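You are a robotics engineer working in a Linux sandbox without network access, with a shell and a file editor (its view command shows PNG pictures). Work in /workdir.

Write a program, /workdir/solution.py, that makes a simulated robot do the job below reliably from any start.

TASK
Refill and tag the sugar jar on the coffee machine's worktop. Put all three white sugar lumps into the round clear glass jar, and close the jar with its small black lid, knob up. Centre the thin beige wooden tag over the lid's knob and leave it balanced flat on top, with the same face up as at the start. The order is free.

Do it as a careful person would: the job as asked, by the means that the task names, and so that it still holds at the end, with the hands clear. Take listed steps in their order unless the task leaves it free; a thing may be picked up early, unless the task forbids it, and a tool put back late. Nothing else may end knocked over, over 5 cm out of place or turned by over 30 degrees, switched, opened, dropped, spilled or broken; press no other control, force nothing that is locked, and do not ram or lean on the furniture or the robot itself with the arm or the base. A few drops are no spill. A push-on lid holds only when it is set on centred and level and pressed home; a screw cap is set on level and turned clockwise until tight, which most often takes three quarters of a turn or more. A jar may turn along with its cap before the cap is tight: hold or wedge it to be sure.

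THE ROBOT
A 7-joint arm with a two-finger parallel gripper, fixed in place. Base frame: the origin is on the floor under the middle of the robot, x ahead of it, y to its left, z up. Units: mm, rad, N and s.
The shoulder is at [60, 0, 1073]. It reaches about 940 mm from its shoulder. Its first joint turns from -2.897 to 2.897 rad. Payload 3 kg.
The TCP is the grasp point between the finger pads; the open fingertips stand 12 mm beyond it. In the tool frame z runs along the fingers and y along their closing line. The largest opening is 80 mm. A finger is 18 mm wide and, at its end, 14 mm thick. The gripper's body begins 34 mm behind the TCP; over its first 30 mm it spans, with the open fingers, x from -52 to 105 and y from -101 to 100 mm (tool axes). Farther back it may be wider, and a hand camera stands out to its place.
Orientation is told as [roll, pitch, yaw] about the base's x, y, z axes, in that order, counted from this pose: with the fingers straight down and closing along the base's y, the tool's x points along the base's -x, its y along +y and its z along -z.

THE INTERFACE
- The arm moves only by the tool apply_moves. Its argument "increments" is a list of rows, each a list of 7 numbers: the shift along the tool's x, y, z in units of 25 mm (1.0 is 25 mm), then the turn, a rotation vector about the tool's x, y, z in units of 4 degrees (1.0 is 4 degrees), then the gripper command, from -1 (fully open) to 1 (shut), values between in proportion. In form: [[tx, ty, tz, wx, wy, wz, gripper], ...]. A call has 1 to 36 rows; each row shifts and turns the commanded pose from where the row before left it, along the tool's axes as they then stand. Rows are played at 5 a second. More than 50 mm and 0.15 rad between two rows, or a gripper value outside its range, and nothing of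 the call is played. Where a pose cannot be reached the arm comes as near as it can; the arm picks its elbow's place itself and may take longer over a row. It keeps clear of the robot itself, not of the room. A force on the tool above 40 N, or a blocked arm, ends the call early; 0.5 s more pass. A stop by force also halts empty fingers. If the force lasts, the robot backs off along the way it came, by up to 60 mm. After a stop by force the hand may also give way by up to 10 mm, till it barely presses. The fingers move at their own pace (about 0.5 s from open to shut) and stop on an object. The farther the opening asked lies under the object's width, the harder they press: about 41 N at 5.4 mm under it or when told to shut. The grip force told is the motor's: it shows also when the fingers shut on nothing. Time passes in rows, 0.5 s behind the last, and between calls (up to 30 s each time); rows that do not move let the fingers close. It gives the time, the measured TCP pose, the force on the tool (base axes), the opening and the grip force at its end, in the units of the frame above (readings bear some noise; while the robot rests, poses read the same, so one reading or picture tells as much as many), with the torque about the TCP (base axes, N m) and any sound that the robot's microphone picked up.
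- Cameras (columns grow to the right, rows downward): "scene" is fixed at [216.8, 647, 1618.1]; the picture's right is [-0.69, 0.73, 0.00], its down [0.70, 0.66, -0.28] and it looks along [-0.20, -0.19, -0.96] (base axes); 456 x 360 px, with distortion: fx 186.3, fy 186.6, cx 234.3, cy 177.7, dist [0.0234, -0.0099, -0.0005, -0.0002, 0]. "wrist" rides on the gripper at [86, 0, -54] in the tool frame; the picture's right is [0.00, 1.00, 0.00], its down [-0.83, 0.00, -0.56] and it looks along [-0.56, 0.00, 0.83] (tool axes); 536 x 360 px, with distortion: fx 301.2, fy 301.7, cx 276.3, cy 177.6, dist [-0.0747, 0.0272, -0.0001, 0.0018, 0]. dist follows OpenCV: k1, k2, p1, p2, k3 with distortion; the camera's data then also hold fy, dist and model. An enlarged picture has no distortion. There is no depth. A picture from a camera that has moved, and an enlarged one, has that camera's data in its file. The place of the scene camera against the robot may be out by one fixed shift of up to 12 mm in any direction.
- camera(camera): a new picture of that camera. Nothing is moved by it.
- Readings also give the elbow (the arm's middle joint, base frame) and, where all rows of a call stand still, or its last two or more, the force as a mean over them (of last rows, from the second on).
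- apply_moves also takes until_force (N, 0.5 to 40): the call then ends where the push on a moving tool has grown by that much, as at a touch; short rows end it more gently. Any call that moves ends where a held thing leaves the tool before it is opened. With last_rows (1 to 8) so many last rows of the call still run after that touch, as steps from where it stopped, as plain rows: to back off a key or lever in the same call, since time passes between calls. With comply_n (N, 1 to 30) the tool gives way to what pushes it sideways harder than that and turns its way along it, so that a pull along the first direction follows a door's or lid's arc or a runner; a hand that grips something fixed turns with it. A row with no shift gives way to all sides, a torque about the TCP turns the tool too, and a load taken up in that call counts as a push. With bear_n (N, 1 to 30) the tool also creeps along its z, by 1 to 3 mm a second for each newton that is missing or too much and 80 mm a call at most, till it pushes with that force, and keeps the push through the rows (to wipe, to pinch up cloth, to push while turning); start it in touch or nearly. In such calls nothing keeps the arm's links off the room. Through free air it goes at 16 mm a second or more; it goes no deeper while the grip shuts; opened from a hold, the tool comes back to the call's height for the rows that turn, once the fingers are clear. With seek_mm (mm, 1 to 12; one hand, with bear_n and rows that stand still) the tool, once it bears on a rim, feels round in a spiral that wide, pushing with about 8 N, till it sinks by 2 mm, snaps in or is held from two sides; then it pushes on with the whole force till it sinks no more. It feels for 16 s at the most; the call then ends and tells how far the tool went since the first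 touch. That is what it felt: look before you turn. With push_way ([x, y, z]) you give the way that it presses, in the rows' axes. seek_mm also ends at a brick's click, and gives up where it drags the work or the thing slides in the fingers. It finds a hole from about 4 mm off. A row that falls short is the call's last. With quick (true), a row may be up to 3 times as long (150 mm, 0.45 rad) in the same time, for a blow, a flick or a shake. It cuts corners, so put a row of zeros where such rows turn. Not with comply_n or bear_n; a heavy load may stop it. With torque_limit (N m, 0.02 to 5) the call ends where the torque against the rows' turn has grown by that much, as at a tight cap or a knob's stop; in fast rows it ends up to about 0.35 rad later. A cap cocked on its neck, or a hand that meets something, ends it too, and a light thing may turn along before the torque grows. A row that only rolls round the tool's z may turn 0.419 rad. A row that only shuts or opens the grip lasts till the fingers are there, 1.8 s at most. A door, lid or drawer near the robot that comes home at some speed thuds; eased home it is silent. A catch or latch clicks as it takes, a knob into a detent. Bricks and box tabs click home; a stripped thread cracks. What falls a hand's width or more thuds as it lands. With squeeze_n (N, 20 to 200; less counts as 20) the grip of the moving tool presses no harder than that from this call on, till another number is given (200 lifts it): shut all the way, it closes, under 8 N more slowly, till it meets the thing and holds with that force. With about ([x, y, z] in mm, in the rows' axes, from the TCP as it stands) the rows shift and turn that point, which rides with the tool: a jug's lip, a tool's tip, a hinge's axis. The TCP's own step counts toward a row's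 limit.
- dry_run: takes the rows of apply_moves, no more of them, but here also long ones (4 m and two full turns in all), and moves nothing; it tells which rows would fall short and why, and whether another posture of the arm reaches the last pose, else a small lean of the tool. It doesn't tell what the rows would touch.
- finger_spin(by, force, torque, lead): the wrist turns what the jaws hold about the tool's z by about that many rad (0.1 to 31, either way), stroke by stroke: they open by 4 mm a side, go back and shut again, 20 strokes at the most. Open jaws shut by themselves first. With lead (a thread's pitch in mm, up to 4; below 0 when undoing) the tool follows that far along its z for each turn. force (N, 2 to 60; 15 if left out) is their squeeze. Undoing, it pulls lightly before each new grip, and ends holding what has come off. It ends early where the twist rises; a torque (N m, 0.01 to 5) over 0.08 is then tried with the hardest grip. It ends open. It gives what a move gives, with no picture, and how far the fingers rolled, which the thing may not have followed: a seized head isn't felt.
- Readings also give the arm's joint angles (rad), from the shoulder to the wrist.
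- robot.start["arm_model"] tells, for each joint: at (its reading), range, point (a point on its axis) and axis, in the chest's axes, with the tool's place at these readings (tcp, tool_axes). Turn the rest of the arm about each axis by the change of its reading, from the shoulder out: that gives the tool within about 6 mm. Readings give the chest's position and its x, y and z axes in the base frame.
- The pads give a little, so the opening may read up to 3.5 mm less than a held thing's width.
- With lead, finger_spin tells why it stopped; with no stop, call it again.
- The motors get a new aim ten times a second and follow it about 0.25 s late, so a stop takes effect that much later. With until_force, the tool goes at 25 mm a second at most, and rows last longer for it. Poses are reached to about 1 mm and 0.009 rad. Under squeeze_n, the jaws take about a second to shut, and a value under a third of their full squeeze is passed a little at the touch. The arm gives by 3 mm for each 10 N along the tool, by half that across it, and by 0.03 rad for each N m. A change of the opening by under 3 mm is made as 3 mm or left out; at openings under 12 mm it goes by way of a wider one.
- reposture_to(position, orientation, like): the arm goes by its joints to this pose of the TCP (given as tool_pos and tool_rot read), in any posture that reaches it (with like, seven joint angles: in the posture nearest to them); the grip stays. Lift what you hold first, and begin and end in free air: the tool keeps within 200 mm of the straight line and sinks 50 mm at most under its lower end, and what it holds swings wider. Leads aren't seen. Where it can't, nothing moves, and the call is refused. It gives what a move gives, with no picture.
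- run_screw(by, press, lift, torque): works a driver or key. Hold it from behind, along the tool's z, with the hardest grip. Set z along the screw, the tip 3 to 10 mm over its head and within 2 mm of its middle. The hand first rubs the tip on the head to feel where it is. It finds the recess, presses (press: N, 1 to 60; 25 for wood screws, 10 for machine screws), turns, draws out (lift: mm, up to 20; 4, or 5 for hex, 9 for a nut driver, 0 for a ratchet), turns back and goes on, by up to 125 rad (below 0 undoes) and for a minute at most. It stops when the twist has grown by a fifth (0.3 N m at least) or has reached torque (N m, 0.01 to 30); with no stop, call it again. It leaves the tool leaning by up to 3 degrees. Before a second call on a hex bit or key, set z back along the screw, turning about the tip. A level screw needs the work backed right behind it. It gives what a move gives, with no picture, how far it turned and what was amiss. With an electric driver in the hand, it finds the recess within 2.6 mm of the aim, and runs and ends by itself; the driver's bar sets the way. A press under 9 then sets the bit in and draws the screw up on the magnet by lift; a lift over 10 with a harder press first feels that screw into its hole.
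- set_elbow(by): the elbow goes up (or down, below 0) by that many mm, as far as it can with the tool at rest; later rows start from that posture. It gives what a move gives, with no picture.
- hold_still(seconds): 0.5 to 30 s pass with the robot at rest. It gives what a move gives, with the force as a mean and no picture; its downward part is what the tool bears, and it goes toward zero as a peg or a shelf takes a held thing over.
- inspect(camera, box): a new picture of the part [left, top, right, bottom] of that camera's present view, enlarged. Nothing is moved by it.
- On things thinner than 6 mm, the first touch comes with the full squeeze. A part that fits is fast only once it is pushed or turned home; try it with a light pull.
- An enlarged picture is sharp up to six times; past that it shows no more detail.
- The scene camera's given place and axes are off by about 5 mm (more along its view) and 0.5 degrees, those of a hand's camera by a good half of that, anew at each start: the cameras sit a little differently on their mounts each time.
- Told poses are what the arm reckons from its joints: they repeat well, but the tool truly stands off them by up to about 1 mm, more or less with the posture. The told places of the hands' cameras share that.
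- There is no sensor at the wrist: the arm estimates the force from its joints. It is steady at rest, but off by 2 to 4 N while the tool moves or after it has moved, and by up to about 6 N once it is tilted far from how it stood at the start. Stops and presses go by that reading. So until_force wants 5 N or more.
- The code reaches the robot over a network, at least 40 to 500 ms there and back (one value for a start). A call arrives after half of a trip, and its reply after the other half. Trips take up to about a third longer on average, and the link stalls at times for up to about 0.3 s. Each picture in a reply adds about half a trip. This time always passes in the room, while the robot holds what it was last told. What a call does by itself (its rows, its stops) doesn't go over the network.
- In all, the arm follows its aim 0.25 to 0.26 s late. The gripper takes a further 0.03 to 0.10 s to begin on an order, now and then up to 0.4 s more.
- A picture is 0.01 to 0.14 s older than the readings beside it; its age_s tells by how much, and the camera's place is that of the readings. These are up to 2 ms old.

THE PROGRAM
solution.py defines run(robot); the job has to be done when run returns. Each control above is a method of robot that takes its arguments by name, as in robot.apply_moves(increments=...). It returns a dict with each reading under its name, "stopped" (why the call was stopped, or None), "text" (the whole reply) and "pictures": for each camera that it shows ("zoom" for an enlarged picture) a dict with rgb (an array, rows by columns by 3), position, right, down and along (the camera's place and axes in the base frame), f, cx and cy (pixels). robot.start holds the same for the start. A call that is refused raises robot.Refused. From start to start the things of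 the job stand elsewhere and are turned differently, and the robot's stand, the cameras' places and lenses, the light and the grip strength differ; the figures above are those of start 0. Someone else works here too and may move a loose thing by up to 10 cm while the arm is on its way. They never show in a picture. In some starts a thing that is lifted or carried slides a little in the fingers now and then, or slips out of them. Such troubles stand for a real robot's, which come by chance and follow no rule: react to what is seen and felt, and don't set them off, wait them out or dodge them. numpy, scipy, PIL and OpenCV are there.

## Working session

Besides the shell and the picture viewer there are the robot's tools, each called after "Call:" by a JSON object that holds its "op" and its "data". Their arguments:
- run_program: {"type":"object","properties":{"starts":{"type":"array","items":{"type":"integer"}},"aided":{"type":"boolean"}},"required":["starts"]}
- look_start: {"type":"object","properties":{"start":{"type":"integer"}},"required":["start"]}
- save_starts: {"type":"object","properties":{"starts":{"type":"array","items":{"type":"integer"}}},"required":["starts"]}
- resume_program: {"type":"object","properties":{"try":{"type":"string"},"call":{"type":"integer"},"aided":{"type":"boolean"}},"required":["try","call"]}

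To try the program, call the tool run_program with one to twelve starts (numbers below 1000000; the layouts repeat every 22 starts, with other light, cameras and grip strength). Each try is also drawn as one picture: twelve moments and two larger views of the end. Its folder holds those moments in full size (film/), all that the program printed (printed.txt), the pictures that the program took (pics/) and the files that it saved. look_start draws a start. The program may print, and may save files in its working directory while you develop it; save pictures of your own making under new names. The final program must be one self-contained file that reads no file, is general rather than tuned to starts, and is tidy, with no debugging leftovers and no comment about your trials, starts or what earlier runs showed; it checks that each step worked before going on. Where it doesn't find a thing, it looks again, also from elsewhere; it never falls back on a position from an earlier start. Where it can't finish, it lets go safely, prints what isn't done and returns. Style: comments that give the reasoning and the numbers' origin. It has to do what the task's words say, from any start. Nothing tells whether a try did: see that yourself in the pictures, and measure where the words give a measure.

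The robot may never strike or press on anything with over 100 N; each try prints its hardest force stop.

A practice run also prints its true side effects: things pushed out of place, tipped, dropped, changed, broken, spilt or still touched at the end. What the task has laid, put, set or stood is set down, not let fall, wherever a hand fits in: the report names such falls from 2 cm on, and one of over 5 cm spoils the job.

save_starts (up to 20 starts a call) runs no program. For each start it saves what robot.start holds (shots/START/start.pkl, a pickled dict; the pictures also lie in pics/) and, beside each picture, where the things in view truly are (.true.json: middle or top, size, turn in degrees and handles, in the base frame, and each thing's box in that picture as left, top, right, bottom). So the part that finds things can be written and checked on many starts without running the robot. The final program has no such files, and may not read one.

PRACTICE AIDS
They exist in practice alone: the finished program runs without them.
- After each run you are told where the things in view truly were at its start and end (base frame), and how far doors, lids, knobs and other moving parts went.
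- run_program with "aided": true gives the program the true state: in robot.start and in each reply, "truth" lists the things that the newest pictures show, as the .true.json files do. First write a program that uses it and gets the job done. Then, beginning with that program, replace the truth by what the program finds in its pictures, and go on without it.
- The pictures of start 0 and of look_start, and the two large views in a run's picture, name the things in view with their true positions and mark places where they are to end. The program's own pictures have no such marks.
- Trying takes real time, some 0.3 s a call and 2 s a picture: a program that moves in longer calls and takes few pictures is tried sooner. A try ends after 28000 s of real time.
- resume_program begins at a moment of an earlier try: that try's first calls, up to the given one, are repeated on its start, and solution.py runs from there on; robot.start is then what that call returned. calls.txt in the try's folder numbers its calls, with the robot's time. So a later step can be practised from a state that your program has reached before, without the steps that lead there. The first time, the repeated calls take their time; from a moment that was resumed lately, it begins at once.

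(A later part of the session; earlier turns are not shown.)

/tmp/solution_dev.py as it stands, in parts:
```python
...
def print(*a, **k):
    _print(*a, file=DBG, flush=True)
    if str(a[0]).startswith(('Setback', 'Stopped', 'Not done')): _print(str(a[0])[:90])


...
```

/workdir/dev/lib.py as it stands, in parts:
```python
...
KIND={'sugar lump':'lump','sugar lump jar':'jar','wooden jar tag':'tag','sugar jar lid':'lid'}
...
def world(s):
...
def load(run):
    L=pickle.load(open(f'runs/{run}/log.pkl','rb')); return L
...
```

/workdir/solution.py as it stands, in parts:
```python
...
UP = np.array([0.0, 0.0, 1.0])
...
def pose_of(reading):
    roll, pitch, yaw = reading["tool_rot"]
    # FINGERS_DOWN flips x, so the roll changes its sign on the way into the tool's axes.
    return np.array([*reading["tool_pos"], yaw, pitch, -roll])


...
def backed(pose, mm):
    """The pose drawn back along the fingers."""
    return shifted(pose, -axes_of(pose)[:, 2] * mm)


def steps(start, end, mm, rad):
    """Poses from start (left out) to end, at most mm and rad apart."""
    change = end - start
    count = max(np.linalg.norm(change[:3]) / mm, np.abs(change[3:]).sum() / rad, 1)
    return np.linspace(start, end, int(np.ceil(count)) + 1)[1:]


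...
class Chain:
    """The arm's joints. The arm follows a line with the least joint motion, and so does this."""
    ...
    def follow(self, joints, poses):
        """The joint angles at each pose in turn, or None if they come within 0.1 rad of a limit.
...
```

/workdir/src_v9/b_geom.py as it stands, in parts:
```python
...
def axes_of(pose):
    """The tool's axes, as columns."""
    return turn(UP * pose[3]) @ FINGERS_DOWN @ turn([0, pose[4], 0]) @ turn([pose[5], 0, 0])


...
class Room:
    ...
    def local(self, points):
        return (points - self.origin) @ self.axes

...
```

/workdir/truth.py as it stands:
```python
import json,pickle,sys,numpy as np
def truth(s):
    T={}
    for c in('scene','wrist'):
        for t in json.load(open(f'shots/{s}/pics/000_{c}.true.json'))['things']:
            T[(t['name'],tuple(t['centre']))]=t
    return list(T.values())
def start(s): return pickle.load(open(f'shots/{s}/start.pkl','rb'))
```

Call:
{"op": "run_program", "data": {"starts": [132,133,134,135,136,137,138,139,140,141,142,143]}}

```text
start 132: the program ran to its end; ended at 629 s after 320 calls; force stops 0; side effects: none; picture: runs/036_start132/film.png
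truly, at the start (base frame, mm): sugar lump middle [228.0, 568.0, 921.0], turned 118.0 degrees; sugar lump jar middle [274.0, 669.0, 962.0], turned -162.0 degrees; sugar lump middle [496.0, 404.0, 921.0], turned -25.0 degrees; sugar lump middle [536.0, 177.0, 921.0], turned -48.0 degrees; sugar jar lid middle [608.0, 311.0, 941.0], turned -45.0 degrees; wooden jar tag middle [456.0, 330.0, 917.0], turned -105.0 degrees; brew button middle [418.0, 517.0, 1114.0], slid to -0.0 (shut 0.0, open 3.0); brewer pod lid middle [475.0, 546.0, 1190.0], turned to -0.0 degrees (shut 0.0, open 85.0); brewer cup size dial middle [550.0, 511.0, 1119.0], turned to 0.0 degrees (shut 0.0, open 90.0); pod coffee brewer middle [537.0, 608.0, 1043.0], turned -45.0 degrees
truly, at the end (base frame, mm): sugar lump middle [270.0, 670.0, 927.0], turned 152.0 degrees; sugar lump jar middle [274.0, 668.0, 962.0], turned -162.0 degrees; sugar lump middle [260.0, 649.0, 927.0], turned 33.0 degrees; sugar lump middle [282.0, 645.0, 929.0], turned -124.0 degrees; sugar jar lid middle [274.0, 668.0, 1022.0], turned -46.0 degrees; wooden jar tag middle [273.0, 667.0, 1042.0], turned -135.0 degrees; brew button middle [418.0, 517.0, 1114.0], slid to -0.0 (shut 0.0, open 3.0); brewer pod lid middle [475.0, 546.0, 1190.0], turned to -0.0 degrees (shut 0.0, open 85.0); brewer cup size dial middle [550.0, 511.0, 1119.0], turned to 0.0 degrees (shut 0.0, open 90.0); pod coffee brewer middle [537.0, 608.0, 1043.0], turned -45.0 degrees
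truly, parts that move: brew button slides from 0 (shut) to 3 (open) mm: -0 at the start, -0 to -0 on the way, -0 at the end; brewer pod lid turns from 0 (shut) to 85 (open) degrees: -0 at the start, -0 to -0 on the way, -0 at the end; brewer cup size dial turns from 0 (shut) to 90 (open) degrees: 0 at the start, 0 to 0 on the way, 0 at the end; coffee corner cupboard left door turns from 0 (shut) to 100 (open) degrees: 0 at the start, 0 to 0 on the way, 0 at the end; range front left knob turns from 0 (shut) to 270 (open) degrees: 0 at the start, 0 to 0 on the way, 0 at the end; range back left knob turns from 0 (shut) to 270 (open) degrees: 0 at the start, 0 to 0 on the way, 0 at the end; coffee corner cupboard right door turns from 0 (shut) to 100 (open) degrees: 0 at the start, 0 to 0 on the way, 0 at the end
Setback: the arm stopped in row 5: the held thing left the tool; the commanded pose is now the measured one.
Setback: the tag is no longer where it was.
Setback: the arm stopped in row 6: the held thing left the tool; the commanded pose is now the measured one.

start 133: the program ran to its end; ended at 760 s after 401 calls; force stops 0; side effects: none; picture: runs/036_start133/film.png
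truly, at the start (base frame, mm): sugar lump middle [173.0, 700.0, 921.0], turned -77.0 degrees; sugar lump jar middle [204.0, 599.0, 962.0], turned -176.0 degrees; sugar lump middle [298.0, 659.0, 921.0], turned 64.0 degrees; sugar lump middle [321.0, 451.0, 921.0], turned -120.0 degrees; sugar jar lid middle [573.0, 346.0, 941.0], turned -45.0 degrees; wooden jar tag middle [408.0, 405.0, 917.0], turned 86.0 degrees; brew button middle [383.0, 552.0, 1114.0], slid to -0.0 (shut 0.0, open 3.0); brewer pod lid middle [440.0, 581.0, 1190.0], turned to -0.0 degrees (shut 0.0, open 85.0)
truly, at the end (base frame, mm): sugar lump middle [204.0, 598.0, 927.0], turned 44.0 degrees; sugar lump jar middle [205.0, 599.0, 962.0], turned -177.0 degrees; sugar lump middle [188.0, 611.0, 927.0], turned 177.0 degrees; sugar lump middle [208.0, 596.0, 939.0], turned -128.0 degrees; sugar jar lid middle [204.0, 598.0, 1022.0], turned -41.0 degrees; wooden jar tag middle [204.0, 597.0, 1042.0], turned 45.0 degrees; brew button middle [383.0, 552.0, 1114.0], slid to -0.0 (shut 0.0, open 3.0); brewer pod lid middle [440.0, 581.0, 1190.0], turned to -0.0 degrees (shut 0.0, open 85.0); brewer cup size dial middle [515.0, 546.0, 1119.0], turned to 0.0 degrees (shut 0.0, open 90.0); pod coffee brewer middle [502.0, 643.0, 1043.0], turned -45.0 degrees
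truly, parts that move: brew button slides from 0 (shut) to 3 (open) mm: -0 at the start, -0 to -0 on the way, -0 at the end; brewer pod lid turns from 0 (shut) to 85 (open) degrees: -0 at the start, -0 to -0 on the way, -0 at the end; brewer cup size dial turns from 0 (shut) to 90 (open) degrees: 0 at the start, 0 to 0 on the way, 0 at the end
Setback: the arm stopped in row 11: the held thing left the tool; the commanded pose is now the measured one.
Setback: the arm stopped in row 8: the held thing left the tool; the commanded pose is now the measured one.
Setback: the arm stopped in row 8: the held thing left the tool; the commanded pose is now the measured one.
Setback: the arm stopped in row 7: the held thing left the tool; the commanded pose is now the measured one.

start 134: the program ran to its end; ended at 556 s after 252 calls; force stops 0; side effects: none; picture: runs/036_start134/film.png
truly, at the start (base frame, mm): sugar lump middle [597.0, 5.0, 921.0], turned -9.0 degrees; sugar lump jar middle [575.0, 201.0, 962.0], turned 4.0 degrees; sugar lump middle [548.0, -21.0, 921.0], turned 45.0 degrees; sugar lump middle [763.0, -150.0, 921.0], turned 70.0 degrees; sugar jar lid middle [650.0, -260.0, 941.0], turned -90.0 degrees; wooden jar tag middle [500.0, -149.0, 917.0], turned -82.0 degrees; brewer pod lid middle [722.0, 0.0, 1190.0], turned to -0.0 degrees (shut 0.0, open 85.0); brew button middle [661.0, 20.0, 1114.0], slid to -0.0 (shut 0.0, open 3.0); pod coffee brewer middle [810.0, 0.0, 1043.0], turned -90.0 degrees
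truly, at the end (base frame, mm): sugar lump middle [585.0, 203.0, 929.0], turned 87.0 degrees; sugar lump jar middle [576.0, 202.0, 962.0], turned 5.0 degrees; sugar lump middle [570.0, 179.0, 929.0], turned 178.0 degrees; sugar lump middle [561.0, 218.0, 929.0], turned 178.0 degrees; sugar jar lid middle [575.0, 203.0, 1022.0], turned -82.0 degrees; wooden jar tag middle [575.0, 202.0, 1042.0], turned 180.0 degrees; brew button middle [661.0, 20.0, 1114.0], slid to -0.0 (shut 0.0, open 3.0); brewer pod lid middle [722.0, 0.0, 1190.0], turned to -0.0 degrees (shut 0.0, open 85.0); brewer cup size dial middle [750.0, -78.0, 1119.0], turned to 0.0 degrees (shut 0.0, open 90.0); pod coffee brewer middle [810.0, 0.0, 1043.0], turned -90.0 degrees
truly, parts that move: brewer pod lid turns from 0 (shut) to 85 (open) degrees: -0 at the start, -0 to -0 on the way, -0 at the end; brew button slides from 0 (shut) to 3 (open) mm: -0 at the start, -0 to -0 on the way, -0 at the end; brewer cup size dial turns from 0 (shut) to 90 (open) degrees: 0 at the start, 0 to 0 on the way, 0 at the end; range back left knob turns from 0 (shut) to 270 (open) degrees: 0 at the start, 0 to 0 on the way, 0 at the end; coffee corner cupboard right door turns from 0 (shut) to 100 (open) degrees: 0 at the start, 0 to 0 on the way, 0 at the end
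Setback: the arm stopped in row 6: the held thing left the tool; the commanded pose is now the measured one.

start 135: the program ran to its end; ended at 476 s after 217 calls; force stops 0; side effects: none; picture: runs/036_start135/film.png
truly, at the start (base frame, mm): sugar lump middle [404.0, 672.0, 921.0], turned -46.0 degrees; sugar lump jar middle [347.0, 507.0, 962.0], turned 57.0 degrees; sugar lump middle [479.0, 334.0, 921.0], turned 117.0 degrees; sugar lump middle [460.0, 289.0, 921.0], turned 74.0 degrees; sugar jar lid middle [679.0, 311.0, 941.0], turned -45.0 degrees; wooden jar tag middle [547.0, 244.0, 917.0], turned -180.0 degrees; brewer pod lid middle [546.0, 546.0, 1190.0], turned to -0.0 degrees (shut 0.0, open 85.0); brewer cup size dial middle [621.0, 511.0, 1119.0], turned to 0.0 degrees (shut 0.0, open 90.0); cork coaster middle [679.0, 311.0, 919.0], turned -45.0 degrees
truly, at the end (base frame, mm): sugar lump middle [349.0, 506.0, 927.0], turned -24.0 degrees; sugar lump jar middle [347.0, 507.0, 962.0], turned 56.0 degrees; sugar lump middle [349.0, 531.0, 929.0], turned 48.0 degrees; sugar lump middle [322.0, 502.0, 929.0], turned -37.0 degrees; sugar jar lid middle [346.0, 508.0, 1022.0], turned -45.0 degrees; wooden jar tag middle [345.0, 508.0, 1042.0], turned 45.0 degrees; brew button middle [489.0, 517.0, 1114.0], slid to -0.0 (shut 0.0, open 3.0); brewer pod lid middle [546.0, 546.0, 1190.0], turned to -0.0 degrees (shut 0.0, open 85.0); brewer cup size dial middle [621.0, 511.0, 1119.0], turned to 0.0 degrees (shut 0.0, open 90.0); pod coffee brewer middle [608.0, 608.0, 1043.0], turned -45.0 degrees
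truly, parts that move: brewer pod lid turns from 0 (shut) to 85 (open) degrees: -0 at the start, -0 to -0 on the way, -0 at the end; brewer cup size dial turns from 0 (shut) to 90 (open) degrees: 0 at the start, 0 to 0 on the way, 0 at the end; brew button slides from 0 (shut) to 3 (open) mm: -0 at the start, -0 to -0 on the way, -0 at the end; coffee corner cupboard right door turns from 0 (shut) to 100 (open) degrees: 0 at the start, 0 to 0 on the way, 0 at the end

start 136: the program ran to its end; ended at 460 s after 225 calls; force stops 0; side effects: none; picture: runs/036_start136/film.png
truly, at the start (base frame, mm): sugar lump middle [583.0, 496.0, 921.0], turned -12.0 degrees; sugar lump jar middle [269.0, 595.0, 962.0], turned -173.0 degrees; sugar lump middle [426.0, 651.0, 921.0], turned 39.0 degrees; sugar lump middle [487.0, 424.0, 921.0], turned -154.0 degrees; sugar jar lid middle [679.0, 382.0, 941.0], turned -45.0 degrees; wooden jar tag middle [593.0, 322.0, 917.0], turned -28.0 degrees; brewer pod lid middle [546.0, 616.0, 1190.0], turned to -0.0 degrees (shut 0.0, open 85.0); brewer cup size dial middle [621.0, 581.0, 1119.0], turned to 0.0 degrees (shut 0.0, open 90.0); pod coffee brewer middle [608.0, 679.0, 1043.0], turned -45.0 degrees
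truly, at the end (base frame, mm): sugar lump middle [246.0, 587.0, 929.0], turned 113.0 degrees; sugar lump jar middle [269.0, 595.0, 962.0], turned -175.0 degrees; sugar lump middle [283.0, 615.0, 929.0], turned -45.0 degrees; sugar lump middle [269.0, 596.0, 927.0], turned -136.0 degrees; sugar jar lid middle [269.0, 596.0, 1022.0], turned -50.0 degrees; wooden jar tag middle [269.0, 595.0, 1042.0], turned -135.0 degrees; brew button middle [489.0, 588.0, 1114.0], slid to -0.0 (shut 0.0, open 3.0); brewer pod lid middle [546.0, 616.0, 1190.0], turned to -0.0 degrees (shut 0.0, open 85.0); brewer cup size dial middle [621.0, 581.0, 1119.0], turned to 0.0 degrees (shut 0.0, open 90.0); pod coffee brewer middle [608.0, 679.0, 1043.0], turned -45.0 degrees
truly, parts that move: brewer pod lid turns from 0 (shut) to 85 (open) degrees: -0 at the start, -0 to -0 on the way, -0 at the end; brewer cup size dial turns from 0 (shut) to 90 (open) degrees: 0 at the start, 0 to 0 on the way, 0 at the end; brew button slides from 0 (shut) to 3 (open) mm: -0 at the start, -0 to -0 on the way, -0 at the end; range front left knob turns from 0 (shut) to 270 (open) degrees: 0 at the start, 0 to 0 on the way, 0 at the end; range back left knob turns from 0 (shut) to 270 (open) degrees: 0 at the start, 0 to 0 on the way, 0 at the end; coffee corner cupboard right door turns from 0 (shut) to 100 (open) degrees: 0 at the start, 0 to 0 on the way, 0 at the end
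Setback: the arm stopped in row 1: the held thing left the tool; the commanded pose is now the measured one.

start 137: the program ran to its end; ended at 408 s after 219 calls; force stops 0; side effects: none; picture: runs/036_start137/film.png
truly, at the start (base frame, mm): sugar lump middle [480.0, 377.0, 921.0], turned 99.0 degrees; sugar lump jar middle [270.0, 618.0, 962.0], turned -43.0 degrees; sugar lump middle [538.0, 368.0, 921.0], turned -172.0 degrees; sugar lump middle [423.0, 626.0, 921.0], turned 18.0 degrees; sugar jar lid middle [679.0, 382.0, 941.0], turned -45.0 degrees; wooden jar tag middle [573.0, 446.0, 917.0], turned -46.0 degrees
truly, at the end (base frame, mm): sugar lump middle [260.0, 605.0, 929.0], turned -52.0 degrees; sugar lump jar middle [271.0, 617.0, 962.0], turned -42.0 degrees; sugar lump middle [287.0, 632.0, 927.0], turned -109.0 degrees; sugar lump middle [274.0, 613.0, 927.0], turned -145.0 degrees; sugar jar lid middle [271.0, 617.0, 1022.0], turned -40.0 degrees; wooden jar tag middle [270.0, 616.0, 1042.0], turned -135.0 degrees; brew button middle [489.0, 588.0, 1114.0], slid to -0.0 (shut 0.0, open 3.0); brewer pod lid middle [546.0, 616.0, 1190.0], turned to -0.0 degrees (shut 0.0, open 85.0); brewer cup size dial middle [621.0, 581.0, 1119.0], turned to 0.0 degrees (shut 0.0, open 90.0); pod coffee brewer middle [608.0, 679.0, 1043.0], turned -45.0 degrees
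truly, parts that move: brew button slides from 0 (shut) to 3 (open) mm: -0 at the start, -0 to -0 on the way, -0 at the end; brewer pod lid turns from 0 (shut) to 85 (open) degrees: -0 at the start, -0 to -0 on the way, -0 at the end; brewer cup size dial turns from 0 (shut) to 90 (open) degrees: 0 at the start, 0 to 0 on the way, 0 at the end; coffee corner cupboard right door turns from 0 (shut) to 100 (open) degrees: 0 at the start, 0 to 0 on the way, 0 at the end; range front left knob turns from 0 (shut) to 270 (open) degrees: 0 at the start, 0 to 0 on the way, 0 at the end; range back left knob turns from 0 (shut) to 270 (open) degrees: 0 at the start, 0 to 0 on the way, 0 at the end

start 138: the program ran to its end; ended at 541 s after 277 calls; force stops 0; side effects: none; picture: runs/036_start138/film.png
truly, at the start (base frame, mm): sugar lump middle [360.0, 315.0, 921.0], turned -40.0 degrees; sugar lump jar middle [621.0, 441.0, 962.0], turned 27.0 degrees; sugar lump middle [682.0, 385.0, 921.0], turned -135.0 degrees; sugar lump middle [519.0, 252.0, 921.0], turned -81.0 degrees; sugar jar lid middle [856.0, 64.0, 941.0], turned -45.0 degrees; wooden jar tag middle [687.0, 141.0, 917.0], turned -21.0 degrees; brew button middle [666.0, 270.0, 1114.0], slid to -0.0 (shut 0.0, open 3.0); brewer pod lid middle [723.0, 298.0, 1190.0], turned to -0.0 degrees (shut 0.0, open 85.0)
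truly, at the end (base frame, mm): sugar lump middle [592.0, 437.0, 929.0], turned 176.0 degrees; sugar lump jar middle [616.0, 445.0, 962.0], turned 19.0 degrees; sugar lump middle [631.0, 446.0, 929.0], turned 113.0 degrees; sugar lump middle [608.0, 448.0, 927.0], turned -110.0 degrees; sugar jar lid middle [617.0, 445.0, 1022.0], turned -90.0 degrees; wooden jar tag middle [616.0, 446.0, 1042.0], turned -22.0 degrees; brew button middle [666.0, 270.0, 1114.0], slid to -0.0 (shut 0.0, open 3.0); brewer pod lid middle [723.0, 298.0, 1190.0], turned to -0.0 degrees (shut 0.0, open 85.0); brewer cup size dial middle [797.0, 263.0, 1119.0], turned to 0.0 degrees (shut 0.0, open 90.0); pod coffee brewer middle [785.0, 361.0, 1043.0], turned -45.0 degrees
truly, parts that move: brew button slides from 0 (shut) to 3 (open) mm: -0 at the start, -0 to -0 on the way, -0 at the end; brewer pod lid turns from 0 (shut) to 85 (open) degrees: -0 at the start, -0 to -0 on the way, -0 at the end; brewer cup size dial turns from 0 (shut) to 90 (open) degrees: 0 at the start, 0 to 0 on the way, 0 at the end; coffee corner cupboard left door turns from 0 (shut) to 100 (open) degrees: 0 at the start, 0 to 0 on the way, 0 at the end; range front left knob turns from 0 (shut) to 270 (open) degrees: 0 at the start, 0 to 0 on the way, 0 at the end; coffee corner cupboard right door turns from 0 (shut) to 100 (open) degrees: 0 at the start, 0 to 0 on the way, 0 at the end

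start 139: the program ran to its end; ended at 2 s after 1 calls; force stops 0; side effects: none; picture: runs/036_start139/film.png
truly, at the start (base frame, mm): sugar lump middle [341.0, 617.0, 921.0], turned -73.0 degrees; sugar lump jar middle [263.0, 675.0, 962.0], turned 24.0 degrees; sugar lump middle [531.0, 510.0, 921.0], turned 86.0 degrees; sugar lump middle [434.0, 532.0, 921.0], turned 94.0 degrees; sugar jar lid middle [643.0, 417.0, 941.0], turned -45.0 degrees; wooden jar tag middle [497.0, 332.0, 917.0], turned -64.0 degrees
truly, at the end (base frame, mm): sugar lump middle [341.0, 617.0, 921.0], turned -73.0 degrees; sugar lump jar middle [263.0, 675.0, 962.0], turned 24.0 degrees; sugar lump middle [531.0, 510.0, 921.0], turned 86.0 degrees; sugar lump middle [434.0, 532.0, 921.0], turned 94.0 degrees; sugar jar lid middle [643.0, 417.0, 941.0], turned -45.0 degrees; wooden jar tag middle [497.0, 332.0, 917.0], turned -64.0 degrees
Stopped: the arm fell short of its goal.
Not done: only 0 of the lumps are known to be in the jar.
Not done: the jar isn't closed.
Not done: the tag isn't on the knob.

start 140: the program ran to its end; ended at 567 s after 294 calls; force stops 0; side effects: none; picture: runs/036_start140/film.png
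truly, at the start (base frame, mm): sugar lump middle [148.0, 519.0, 921.0], turned 179.0 degrees; sugar lump jar middle [231.0, 663.0, 962.0], turned 30.0 degrees; sugar lump middle [113.0, 501.0, 921.0], turned 37.0 degrees; sugar lump middle [524.0, 471.0, 921.0], turned 112.0 degrees; sugar jar lid middle [502.0, 347.0, 941.0], turned -45.0 degrees; wooden jar tag middle [351.0, 381.0, 917.0], turned -150.0 degrees; brew button middle [312.0, 553.0, 1114.0], slid to -0.0 (shut 0.0, open 3.0); brewer pod lid middle [369.0, 581.0, 1190.0], turned to -0.0 degrees (shut 0.0, open 85.0)
truly, at the end (base frame, mm): sugar lump middle [252.0, 663.0, 929.0], turned 179.0 degrees; sugar lump jar middle [230.0, 663.0, 962.0], turned 30.0 degrees; sugar lump middle [236.0, 681.0, 927.0], turned -92.0 degrees; sugar lump middle [230.0, 640.0, 929.0], turned -1.0 degrees; sugar jar lid middle [232.0, 663.0, 1022.0], turned -87.0 degrees; wooden jar tag middle [232.0, 664.0, 1042.0], turned -22.0 degrees; brew button middle [312.0, 553.0, 1114.0], slid to -0.0 (shut 0.0, open 3.0); brewer pod lid middle [369.0, 581.0, 1190.0], turned to -0.0 degrees (shut 0.0, open 85.0); brewer cup size dial middle [444.0, 546.0, 1119.0], turned to 0.0 degrees (shut 0.0, open 90.0); pod coffee brewer middle [431.0, 644.0, 1043.0], turned -45.0 degrees
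truly, parts that move: brew button slides from 0 (shut) to 3 (open) mm: -0 at the start, -0 to -0 on the way, -0 at the end; brewer pod lid turns from 0 (shut) to 85 (open) degrees: -0 at the start, -0 to -0 on the way, -0 at the end; brewer cup size dial turns from 0 (shut) to 90 (open) degrees: 0 at the start, 0 to 0 on the way, 0 at the end; coffee corner cupboard left door turns from 0 (shut) to 100 (open) degrees: 0 at the start, 0 to 0 on the way, 0 at the end; range front left knob turns from 0 (shut) to 270 (open) degrees: 0 at the start, 0 to 0 on the way, 0 at the end
Setback: the arm stopped in row 11: the held thing left the tool; the commanded pose is now the measured one.
Setback: the arm stopped in row 11: the held thing left the tool; the commanded pose is now the measured one.

start 141: the program ran to its end; ended at 1070 s after 525 calls; force stops 0; side effects: wooden jar tag on the floor; wooden jar tag was dropped, not set down; picture: runs/036_start141/film.png
truly, at the start (base frame, mm): sugar lump middle [418.0, 407.0, 921.0], turned -74.0 degrees; sugar lump jar middle [332.0, 750.0, 962.0], turned -150.0 degrees; sugar lump middle [388.0, 446.0, 921.0], turned -21.0 degrees; sugar lump middle [610.0, 477.0, 921.0], turned -177.0 degrees; sugar jar lid middle [679.0, 382.0, 941.0], turned -45.0 degrees; wooden jar tag middle [565.0, 337.0, 917.0], turned 103.0 degrees
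truly, at the end (base frame, mm): brewer pod lid middle [546.0, 616.0, 1190.0], turned to -0.0 degrees (shut 0.0, open 85.0); cork coaster middle [679.0, 382.0, 919.0], turned -45.0 degrees; pod coffee brewer middle [608.0, 679.0, 1043.0], turned -45.0 degrees; water pitcher middle [891.0, 576.0, 1100.0], turned -25.0 degrees; brewer water tank middle [677.0, 748.0, 1033.0], turned -45.0 degrees
truly, parts that move: brewer pod lid turns from 0 (shut) to 85 (open) degrees: -0 at the start, -0 to -0 on the way, -0 at the end; brewer cup size dial turns from 0 (shut) to 90 (open) degrees: 0 at the start, 0 to 0 on the way, 0 at the end; brew button slides from 0 (shut) to 3 (open) mm: -0 at the start, -0 to -0 on the way, -0 at the end; range front left knob turns from 0 (shut) to 270 (open) degrees: 0 at the start, 0 to 0 on the way, 0 at the end; coffee corner cupboard right door turns from 0 (shut) to 100 (open) degrees: 0 at the start, 0 to 0 on the way, 0 at the end
Setback: the arm stopped in row 4: the held thing left the tool; the commanded pose is now the measured one.
Setback: the arm stopped in row 18: the held thing left the tool; the commanded pose is now the measured one.
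Setback: the arm stopped in row 4: the held thing left the tool; the commanded pose is now the measured one.
Setback: the arm stopped in row 16: the held thing left the tool; the commanded pose is now the measured one.
Setback: the arm stopped in row 11: the held thing left the tool; the commanded pose is now the measured one.
Setback: the arm stopped in row 8: the held thing left the tool; the commanded pose is now the measured one.
Setback: the arm stopped in row 31: the held thing left the tool; the commanded pose is now the measured one.
Setback: the tag isn't to be seen.
Setback: the tag isn't to be seen.
Setback: the tag isn't to be seen.
Setback: the tag isn't to be seen.
Setback: the tag isn't to be seen.
Not done: the tag isn't on the knob.

start 142: the program ran to its end; ended at 437 s after 238 calls; force stops 0; side effects: none; picture: runs/036_start142/film.png
truly, at the start (base frame, mm): sugar lump middle [373.0, 758.0, 921.0], turned 82.0 degrees; sugar lump jar middle [303.0, 622.0, 962.0], turned 174.0 degrees; sugar lump middle [405.0, 552.0, 921.0], turned -29.0 degrees; sugar lump middle [437.0, 450.0, 921.0], turned 68.0 degrees; sugar jar lid middle [679.0, 382.0, 941.0], turned -45.0 degrees; wooden jar tag middle [540.0, 316.0, 917.0], turned 125.0 degrees; brew button middle [489.0, 588.0, 1114.0], slid to -0.0 (shut 0.0, open 3.0); brewer pod lid middle [546.0, 616.0, 1190.0], turned to -0.0 degrees (shut 0.0, open 85.0); brewer cup size dial middle [621.0, 581.0, 1119.0], turned to 0.0 degrees (shut 0.0, open 90.0)
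truly, at the end (base frame, mm): sugar lump middle [300.0, 603.0, 927.0], turned 143.0 degrees; sugar lump jar middle [303.0, 621.0, 962.0], turned 175.0 degrees; sugar lump middle [321.0, 636.0, 927.0], turned -152.0 degrees; sugar lump middle [295.0, 633.0, 929.0], turned 114.0 degrees; sugar jar lid middle [303.0, 621.0, 1022.0], turned -45.0 degrees; wooden jar tag middle [303.0, 622.0, 1042.0], turned 45.0 degrees; brew button middle [489.0, 588.0, 1114.0], slid to -0.0 (shut 0.0, open 3.0); brewer pod lid middle [546.0, 616.0, 1190.0], turned to -0.0 degrees (shut 0.0, open 85.0); brewer cup size dial middle [621.0, 581.0, 1119.0], turned to 0.0 degrees (shut 0.0, open 90.0); pod coffee brewer middle [608.0, 679.0, 1043.0], turned -45.0 degrees
truly, parts that move: brew button slides from 0 (shut) to 3 (open) mm: -0 at the start, -0 to -0 on the way, -0 at the end; brewer pod lid turns from 0 (shut) to 85 (open) degrees: -0 at the start, -0 to -0 on the way, -0 at the end; brewer cup size dial turns from 0 (shut) to 90 (open) degrees: 0 at the start, 0 to 0 on the way, 0 at the end; coffee corner cupboard left door turns from 0 (shut) to 100 (open) degrees: 0 at the start, 0 to 0 on the way, 0 at the end; range front left knob turns from 0 (shut) to 270 (open) degrees: 0 at the start, 0 to 0 on the way, 0 at the end; range back left knob turns from 0 (shut) to 270 (open) degrees: 0 at the start, 0 to 0 on the way, 0 at the end; coffee corner cupboard right door turns from 0 (shut) to 100 (open) degrees: 0 at the start, 0 to 0 on the way, 0 at the end
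Setback: the tag is no longer where it was.

start 143: the program ran to its end; ended at 477 s after 220 calls; force stops 0; side effects: none; picture: runs/036_start143/film.png
truly, at the start (base frame, mm): sugar lump middle [156.0, 595.0, 921.0], turned 103.0 degrees; sugar lump jar middle [360.0, 448.0, 962.0], turned 97.0 degrees; sugar lump middle [419.0, 670.0, 921.0], turned -136.0 degrees; sugar lump middle [231.0, 526.0, 921.0], turned 33.0 degrees; sugar jar lid middle [643.0, 346.0, 941.0], turned -45.0 degrees; wooden jar tag middle [513.0, 295.0, 917.0], turned -92.0 degrees; brew button middle [453.0, 552.0, 1114.0], slid to -0.0 (shut 0.0, open 3.0); brewer pod lid middle [510.0, 581.0, 1190.0], turned to -0.0 degrees (shut 0.0, open 85.0)
truly, at the end (base frame, mm): sugar lump middle [350.0, 470.0, 929.0], turned -24.0 degrees; sugar lump jar middle [360.0, 448.0, 962.0], turned 97.0 degrees; sugar lump middle [352.0, 440.0, 929.0], turned 156.0 degrees; sugar lump middle [336.0, 452.0, 927.0], turned -156.0 degrees; sugar jar lid middle [360.0, 448.0, 1022.0], turned -45.0 degrees; wooden jar tag middle [359.0, 447.0, 1042.0], turned -135.0 degrees; brew button middle [453.0, 552.0, 1114.0], slid to -0.0 (shut 0.0, open 3.0); brewer pod lid middle [510.0, 581.0, 1190.0], turned to -0.0 degrees (shut 0.0, open 85.0); brewer cup size dial middle [585.0, 546.0, 1119.0], turned to 0.0 degrees (shut 0.0, open 90.0); pod coffee brewer middle [573.0, 643.0, 1043.0], turned -45.0 degrees
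truly, parts that move: brew button slides from 0 (shut) to 3 (open) mm: -0 at the start, -0 to -0 on the way, -0 at the end; brewer pod lid turns from 0 (shut) to 85 (open) degrees: -0 at the start, -0 to -0 on the way, -0 at the end; brewer cup size dial turns from 0 (shut) to 90 (open) degrees: 0 at the start, 0 to 0 on the way, 0 at the end; coffee corner cupboard left door turns from 0 (shut) to 100 (open) degrees: 0 at the start, 0 to 0 on the way, 0 at the end
```

```bash
cd /workdir && cat runs/036_start139/calls.txt && python3 - <<'E'
import json,glob,numpy as np
exec(open('dev/lib.py').read())
for r,s in (('036_start141',141),('036_start133',133),('036_start132',132),('036_start140',140)):
    room,T=world(s); print(r)
    for f in sorted(glob.glob(f'/workdir/runs/{r}/pics/*wrist.json'))[14:]:
        d=json.load(open(f)); ax=np.column_stack([d['right'],d['down'],d['along']])
        tcp=np.array(d['position'])+ax@np.array([0,86*.83-54*.56,86*.56+54*.83])
        p=room.local(tcp).round().astype(int).tolist()
        print(f[-14:-11],'survey' if p[2]>215 else p,end='; ')
    print()
E
```

```text
1 2.0 s apply_moves
036_start141
089 [-245, 14, 118]; 099 [134, -122, 149]; 111 [142, 15, 36]; 123 [-245, 14, 148]; 127 [-244, 13, 119]; 135 survey; 139 survey; 142 survey; 147 [259, -21, 147]; 154 [259, -7, 71]; 164 [-245, 12, 161]; 169 [-245, 9, 138]; 176 [-245, 9, 163]; 180 [118, -120, 150]; 187 [119, -122, 44]; 204 survey; 207 survey; 211 survey; 215 [119, -120, 149]; 222 [119, -121, 43]; 233 [182, -66, 43]; 245 [197, -54, 148]; 251 [209, -44, 43]; 268 survey; 272 survey; 275 survey; 278 survey; 284 [78, -112, 149]; 290 [78, -112, 43]; 308 survey; 311 survey; 314 survey; 319 [92, -113, 149]; 325 [93, -112, 43]; 340 survey; 343 survey; 346 survey; 351 [175, -82, 147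]; 357 [175, -82, 43]; 372 [185, -71, 43]; 383 [200, -57, 147]; 390 [210, -47, 44]; 406 survey; 409 survey; 413 survey; 417 [214, -46, 148]; 423 [213, -44, 43]; 440 survey; 443 survey; 446 survey; 449 [-32, -181, 201]; 452 survey; 457 [216, -44, 149]; 463 [217, -44, 43]; 482 survey; 485 survey; 488 survey; 491 [-32, -182, 201]; 494 survey; 499 survey; 502 survey; 505 survey; 508 [-32, -180, 201]; 511 survey; 516 survey; 519 survey; 522 survey; 525 [-32, -180, 201]; 528 survey; 532 survey; 536 survey; 539 survey; 542 [-32, -182, 201]; 545 survey; 549 survey; 552 survey; 555 survey; 559 [-32, -181, 200]; 562 survey; 566 survey; 569 survey; 572 survey; 575 [-32, -181, 201]; 578 survey; 
036_start133
101 [-178, -82, 149]; 107 [-178, -82, 120]; 115 survey; 121 [9, -103, 150]; 128 [9, -104, 46]; 139 [-178, -81, 149]; 144 [-178, -82, 119]; 152 survey; 155 survey; 158 survey; 163 [260, -1, 149]; 170 [261, -1, 71]; 182 [-178, -81, 162]; 188 [-177, -81, 138]; 195 [-178, -82, 164]; 199 [103, -74, 150]; 206 [102, -74, 43]; 219 [168, -44, 44]; 231 [205, -25, 150]; 237 [206, -25, 43]; 252 survey; 256 survey; 259 survey; 263 [184, -38, 148]; 270 [186, -37, 44]; 285 survey; 288 survey; 291 survey; 296 [213, -77, 150]; 302 [214, -77, 44]; 317 [207, -87, 38]; 323 survey; 326 survey; 330 survey; 333 survey; 338 [220, -69, 149]; 345 [219, -68, 44]; 359 [208, -86, 37]; 370 survey; 375 [229, -51, 150]; 382 [230, -49, 44]; 398 survey; 401 survey; 405 survey; 410 [227, -50, 150]; 416 [228, -52, 43]; 430 [-178, -64, 158]; 436 [-178, -66, 145]; 442 [-178, -66, 157]; 447 survey; 
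036_start132
092 [-229, 17, 119]; 102 [304, -145, 149]; 109 [304, -147, 46]; 122 [-229, 17, 149]; 129 [-229, 18, 120]; 137 survey; 140 survey; 143 survey; 148 [259, -1, 148]; 155 [259, 0, 70]; 165 [-230, 16, 163]; 172 [-229, 16, 136]; 179 [-230, 15, 161]; 183 [139, -92, 150]; 190 [138, -94, 42]; 208 survey; 212 survey; 215 survey; 218 survey; 224 [144, -90, 149]; 230 [143, -90, 43]; 236 survey; 239 survey; 242 survey; 247 [131, 2, 149]; 253 [132, 0, 43]; 271 survey; 274 survey; 278 survey; 281 survey; 284 [-31, -180, 202]; 287 survey; 292 [143, 1, 149]; 298 [142, 1, 43]; 313 [157, 0, 42]; 325 [199, 1, 149]; 331 [199, -1, 43]; 347 [-230, 28, 158]; 353 [-230, 29, 146]; 360 [-229, 29, 158]; 364 survey; 
036_start140
089 [-155, 33, 119]; 099 [174, -64, 143]; 111 [185, 97, 37]; 124 [-155, 32, 151]; 130 [-155, 33, 119]; 138 survey; 142 survey; 145 survey; 150 [260, -18, 149]; 157 [260, -6, 72]; 169 [-155, 31, 163]; 176 [-158, 29, 140]; 183 [-157, 30, 165]; 189 [130, -82, 148]; 195 [128, -81, 43]; 210 [174, -54, 43]; 217 survey; 220 survey; 224 survey; 228 [226, -21, 146]; 235 [213, -29, 44]; 252 survey; 255 survey; 258 survey; 263 [134, -61, 147]; 269 [135, -61, 43]; 284 [168, -45, 43]; 296 [225, -16, 148]; 302 [210, -26, 43]; 318 [-142, 38, 157]; 324 [-142, 38, 148]; 331 [-143, 39, 159]; 335 survey; 
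```

Call:
{"op": "save_starts", "data": {"starts": [139]}}

```text
shots/139: start.pkl, pics/000_scene.true.json, pics/000_wrist.true.json
```

View /workdir/runs/036_start141/film.png

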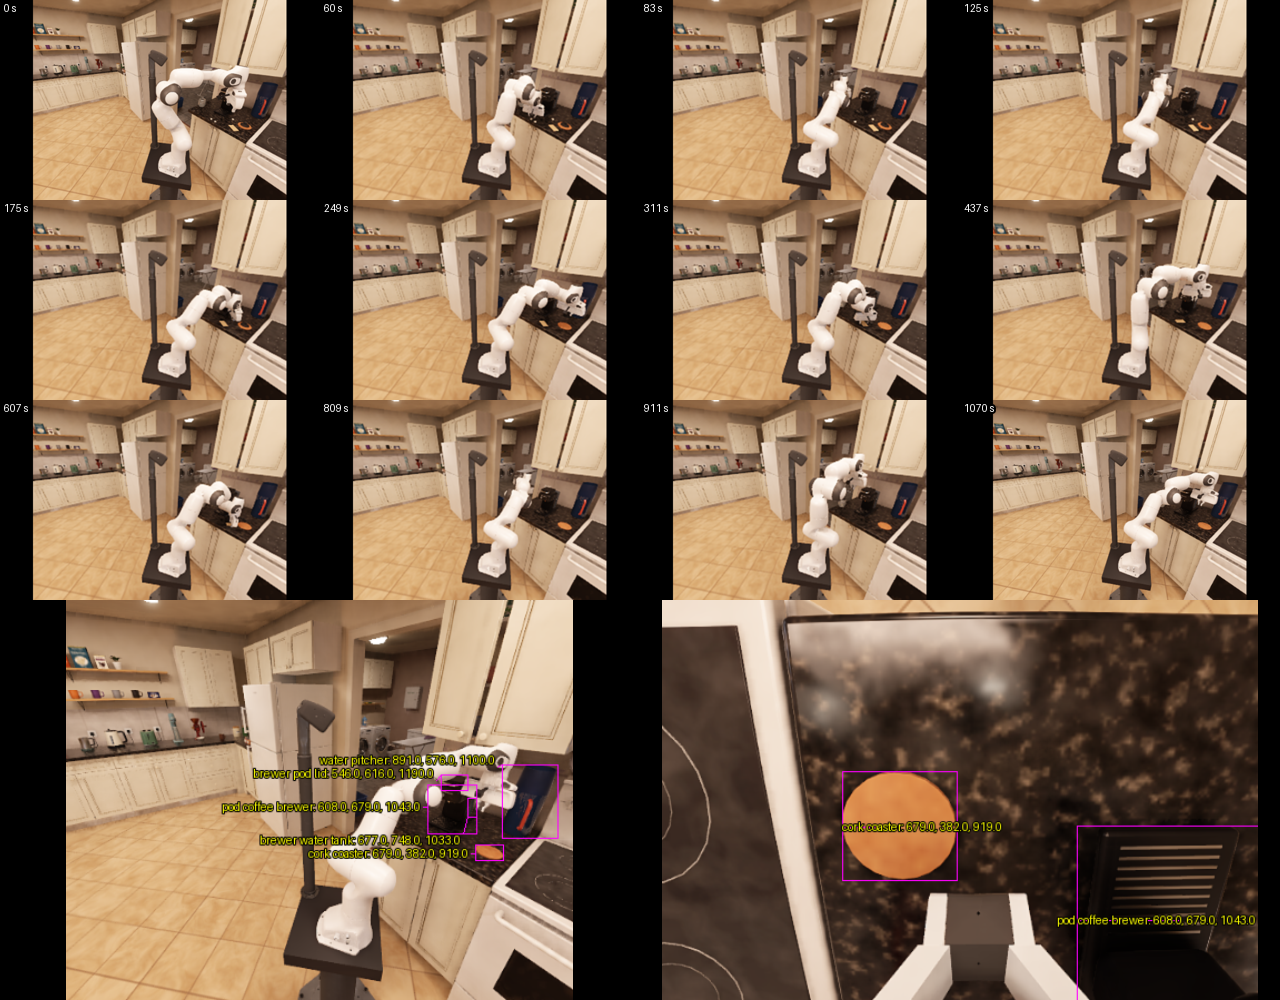

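```bash
cd /workdir && grep -ho '"tag": ([0-9]*, [0-9]*, ([0-9, ]*))' src_v*/f_job.py | uniq -c; for r in runs/0[0-3]*; do echo "${r:5:3} $(grep -ho '"tag": ([0-9]*, [0-9]*, ([0-9, ]*))' $r/solution.py 2>/dev/null)"; done | uniq | tr '\n' ';'; echo; cat dev/aid.py | head -50; python3 - <<'E'
exec(open('dev/lib.py').read())
S=pickle.load(open('shots/139/start.pkl','rb'))
print({k:S[k] for k in ('tool_pos','tool_rot','joint angles','elbow')})
ch=Chain(S); pose0=pose_of(S); q=np.array(S['joint angles'])
shoulder=ch.points[0]; x,y,_=pose0[:3]-shoulder; bearing,reach=np.arctan2(y,x),np.hypot(x,y)
wrist=pose0[:3]+UP*200-np.array([x,y,0])*np.clip(1-400/reach,0,.15); print('reach',reach,ch.limits.T)
for yaw in bearing+np.array((0,.8,1.6,-.8,-1.6)):
    pose=backed(np.r_[wrist,yaw,-.3,0],-200); pose[3]+=2*np.pi*np.round((pose0[3]-yaw)/(2*np.pi))
    tr=ch.follow(q,steps(pose0,pose,30,.2)); print(pose,tr and tr[-1])
room,T=world(139); print(room.local(pose0[:3]))
E
```

```text
      9 "tag": (62, 20, (43, 51))
002 ;004 ;005 ;006 ;007 ;008 "tag": (62, 20, (43, 51));009 "tag": (62, 20, (43, 51));010 "tag": (62, 20, (43, 51));011 "tag": (62, 20, (43, 51));012 ;013 "tag": (62, 20, (43, 51));014 "tag": (62, 20, (43, 51));015 "tag": (62, 20, (43, 51));016 ;017 "tag": (62, 20, (43, 51));018 "tag": (62, 20, (43, 51));019 "tag": (62, 20, (43, 51));020 "tag": (62, 20, (43, 51));021 ;022 "tag": (62, 20, (43, 51));023 "tag": (62, 20, (43, 51));025 "tag": (62, 20, (43, 51));026 "tag": (62, 20, (43, 51));027 "tag": (62, 20, (43, 51));028 ;030 "tag": (62, 20, (43, 51));031 "tag": (62, 20, (43, 51));032 "tag": (62, 20, (43, 51));033 "tag": (62, 20, (43, 51));034 ;035 ;036 "tag": (62, 20, (43, 51));


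# ======================= development logging (not part of the final program)
import pickle, time, traceback
np.set_printoptions(precision=1, suppress=True, linewidth=200)
LOG = []
KIND = {'sugar lump': 'lump', 'sugar lump jar': 'jar', 'wooden jar tag': 'tag', 'sugar jar lid': 'lid'}
STATE = {}
DBG = open('dbg.txt', 'w')
_print = print
def print(*a, **k):
    _print(*a, file=DBG, flush=True)
    if str(a[0]).startswith(('Setback', 'Stopped', 'Not done')): _print(str(a[0])[:90])


class Spy:
    def __init__(s, r): s.r = r; s.start = r.start; s.Refused = r.Refused; s.truth = None; s.n = 0
    def __getattr__(s, name):
        def call(**kw):
            out = getattr(s.r, name)(**kw); s.n += 1
            if name in ('camera', 'inspect'): s.truth = out.get('truth'); s.pic = list(out['pictures'].values())[0]
            elif out.get('stopped') or 'heard' in out['text']:
                print(f'  [{s.n}] stop:', str(out.get('stopped'))[:70], out['tool_pos'], 'w', out['gripper_width'], [l for l in out['text'].split('\n') if 'heard' in l])
            return out
        return call


def show(t, room): return f"{t.kind}{room.local(t.foot)} y{np.degrees(wrap(t.yaw - room.yaw)):.0f} t{np.degrees(t.tilt):.1f} s{t.score:.2f}"
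def true_things(T):
    T = T['things'] if isinstance(T, dict) else T
    return [(KIND[t['name']], np.array([*t['centre'][:2], t['foot_top_z'][0]]), t['yaw'], t['tilt']) for t in T or [] if t['name'] in KIND]
def err(job, t):
    c = [x for x in true_things(job.robot.truth) if x[0] == t.kind]
    if not c: return ''
    x = min(c, key=lambda x: np.linalg.norm(x[1] - t.foot))
    return f" err{t.foot - x[1]} truetilt {x[3]}"


_look = Job.look
def look(self, box=None):
    v = _look(self, box)
    import inspect as I
    who = '/'.join(f.function for f in I.stack()[1:6] if f.function not in ('wrapped', 'work', 'run', '_run'))
    LOG.append(dict(tag=who, pic=v.picture, rd={k: x for k, x in self.arm.reading.items() if k != 'pictures'}, truth=self.robot.truth, mount=self.mount,
                    room=self.room and (self.room.origin.copy(), self.room.yaw), call=self.robot.n, closed=self.closed,
                    things=[(t.kind, t.foot, t.axes, t.size) for t in self.things], held=self.held and (self.held.kind, self.held.foot, self.held.axes, self.held.size)))
    for k, p, yaw, tilt in true_things(self.robot.truth):
        old = STATE.setdefault(k, [])
        if not any(np.linalg.norm(p - o) < 2.5 for o in old):
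            if old and not (self.held and self.held.kind == k and np.linalg.norm(p - v.pose[:3]) < 60) and (k != 'lump' or len(old) >= 3):
{'tool_pos': [-13.7, 384.0, 1235.4], 'tool_rot': [0.0, 0.0, 0.0], 'joint angles': [1.152, -0.595, 0.443, 2.157, 0.243, 1.534, 1.517], 'elbow': [-19.0, -91.0, 1375.9]}
reach 391.0085548936238 [[-2.86 -1.73 -2.86  0.1  -2.86 -0.58 -3.65]
 [ 2.86  1.73  2.86  3.04  2.86  3.12  2.08]]
[ -24.84  442.04 1244.33    1.76   -0.3     0.  ] [ 1.54 -0.53  0.17  2.23  0.11  1.14 -0.09]
[ -63.1   416.45 1244.33    2.56   -0.3     0.  ] [ 1.79 -0.53 -0.02  2.21  0.21  1.24 -0.83]
[ -71.39  371.17 1244.33   -2.92   -0.3     0.  ] None
[  20.18  432.43 1244.33    0.96   -0.3     0.  ] [ 1.31 -0.57  0.33  2.22 -0.01  1.22  0.66]
[  44.65  393.44 1244.33    0.16   -0.3     0.  ] [ 1.12 -0.61  0.47  2.17 -0.03  1.46  1.36]
[-181.02 -487.69  320.4 ]
```

```bash
cd /workdir && cat > solution.py <<'E'
def run(robot):
    print(robot.start["text"][-900:])
    for rows in ([[0, 0, 0, 0, 0, -25.2, -1]], [[-1, 2, 0, 0, 0, 0, -1]], [[0, 0, 0, 0, -4, 0, -1]]):
        print(rows, robot.dry_run(increments=rows)["text"][-500:])
E
cat > /tmp/t.py <<'E'
exec(open('dev/lib.py').read())
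import re
rows={'lump':[],'lid':[],'tag':[]}
for f in sorted(glob.glob('runs/0[123]*/log.pkl')):
    if int(f[5:8])<18: continue
    try: L=pickle.load(open(f,'rb'))
    except Exception: continue
    seq=[];out=[]
    for l in L+[dict(held=None)]:
        if l.get('held'):
            k=l['held'][0]; p=pose_of(l['rd']); T=l['truth']; T=T['things'] if isinstance(T,dict) else T
            c=[t for t in T if KIND.get(t['name'])==k]
            if c:
                t=min(c,key=lambda t:np.linalg.norm(t['centre']-p[:3])); loc=(t['centre']-p[:3])@axes_of(p)
                if np.linalg.norm(loc)<45: seq.append((k,loc,t['tilt'],l['tag'],p))
        elif seq:
            out.append(seq); seq=[]
    for s in out: rows[s[0][0]].append((f[5:-8],s))
for k,R in rows.items():
    if k=='tag':
        for name,sel in (('shallow',lambda s:'perch' in s[0][3]),('deep',lambda s:'bring' in s[0][3])):
            print(k,name,np.sort([s[0][1][2] for _,s in R if sel(s)]).round(0).astype(int).tolist())
            print('  tilt',np.sort([s[0][2] for _,s in R if sel(s)]).tolist()[-25:])
    else:
        z=np.sort([s[0][1][2] for _,s in R if abs(s[0][4][4])<.01]); print(k,len(z),dict(zip(*[a.tolist() for a in np.unique(z.round(),return_counts=True)])))
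    print('  later slides',[(n,(s[-1][1]-s[0][1]).round().astype(int).tolist(),s[-1][2]) for n,s in R if np.linalg.norm(s[-1][1]-s[0][1])>2.2])
E
python3 /tmp/t.py
```

```text
lump 121 {7.0: 2, 8.0: 7, 9.0: 30, 10.0: 33, 11.0: 18, 12.0: 13, 13.0: 6, 14.0: 8, 16.0: 3, 19.0: 1}
  later slides []
lid 53 {12.0: 2, 13.0: 6, 14.0: 24, 15.0: 18, 16.0: 3}
  later slides []
tag shallow [4, 5, 5, 5, 9, 9, 9, 9, 10, 10, 10, 10, 10, 10, 10, 10, 10, 10, 10, 10, 10, 10, 10, 10, 10, 10, 10, 10, 10, 10, 10, 10, 10, 10, 10, 10, 10, 10, 10, 10, 10, 10, 10, 10, 10, 11, 11, 11, 11, 11, 11, 11, 11, 11, 11, 11, 11, 11, 11, 11, 11, 11, 11, 11, 11, 11, 11, 11, 11, 11, 11, 11, 11, 11, 12, 12, 12]
  tilt [0, 0, 0, 0, 0, 0, 0, 0, 0, 0, 0, 0, 0, 0, 0, 1, 1, 1, 1, 1, 1, 2, 3, 4, 4]
tag deep [1, 1, 1, 1, 1, 1, 2, 2, 2, 2, 2, 2, 2, 2, 2, 3, 3, 3, 3, 3, 3, 3, 3, 3, 3, 3, 3, 4, 4, 4, 4, 4, 4, 4, 5, 5, 5, 5, 5, 5, 5, 5, 6, 6, 6, 6, 6, 6, 7, 7, 7, 8, 8, 9, 9, 10, 16]
  tilt [0, 1, 1, 1, 1, 1, 1, 1, 2, 2, 2, 2, 3, 4, 4, 4, 4, 4, 4, 4, 5, 5, 7, 7, 8]
  later slides []
```

Call:
{"op": "resume_program", "data": {"try": "036_start139", "call": 1}}

```text
start 139: the program ran to its end; ended at 2 s after 3 calls; force stops 0; side effects: none; picture: runs/038_start139/film.png
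truly, at the start (base frame, mm): sugar lump middle [341.0, 617.0, 921.0], turned -73.0 degrees; sugar lump jar middle [263.0, 675.0, 962.0], turned 24.0 degrees; sugar lump middle [531.0, 510.0, 921.0], turned 86.0 degrees; sugar lump middle [434.0, 532.0, 921.0], turned 94.0 degrees; sugar jar lid middle [643.0, 417.0, 941.0], turned -45.0 degrees; wooden jar tag middle [497.0, 332.0, 917.0], turned -64.0 degrees
truly, at the end (base frame, mm): sugar lump middle [341.0, 617.0, 921.0], turned -73.0 degrees; sugar lump jar middle [263.0, 675.0, 962.0], turned 24.0 degrees; sugar lump middle [531.0, 510.0, 921.0], turned 86.0 degrees; sugar lump middle [434.0, 532.0, 921.0], turned 94.0 degrees; sugar jar lid middle [643.0, 417.0, 941.0], turned -45.0 degrees; wooden jar tag middle [497.0, 332.0, 917.0], turned -64.0 degrees
time_s: 2.0
tool_pos: [-14.8, 389.9, 1236.6]
tool_rot: [-0.002, -0.03, 0.174]
ft_force: [-1.1, -0.7, -0.8]
ft_torque: [0.1, -0.16, -0.14]
gripper_width: 79.9
gripper_force: 0.0
joint angles: [1.079, -0.599, 0.508, 2.138, 0.248, 1.536, 1.328]
elbow: [-31.1, -85.1, 1375.0]
out of reach, approached as far as the arm can: row 3 (row 3: the arm would meet the robot's body; short by 3.0 mm and 0.087 rad)
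joints allow a turn about the tool's z of: [0.0, 0.0]
chest position: [0.0, 0.0, 1072.9]
chest axes: [[1.0, 0.0, 0.0], [0.0, 1.0, 0.0], [0.0, 0.0, 1.0]]
[[0, 0, 0, 0, 0, -25.2, -1]] would fall short: row 1 (row 1: the arm would meet the robot's body; short by 0.0 mm and 1.745 rad; another posture of the arm reaches the last pose)
[[-1, 2, 0, 0, 0, 0, -1]] would fall short: row 1 (row 1: the arm would meet the robot's body; short by 56.0 mm and 0.0 rad; another posture of the arm reaches the last pose)
[[0, 0, 0, 0, -4, 0, -1]] would fall short: row 1 (row 1: the arm would meet the robot's body; short by 0.0 mm and 0.262 rad; no clear posture reaches the last pose from here; it does with the tool turned by [-0.052, 0.262, 0.0] rad about the base axes)
```

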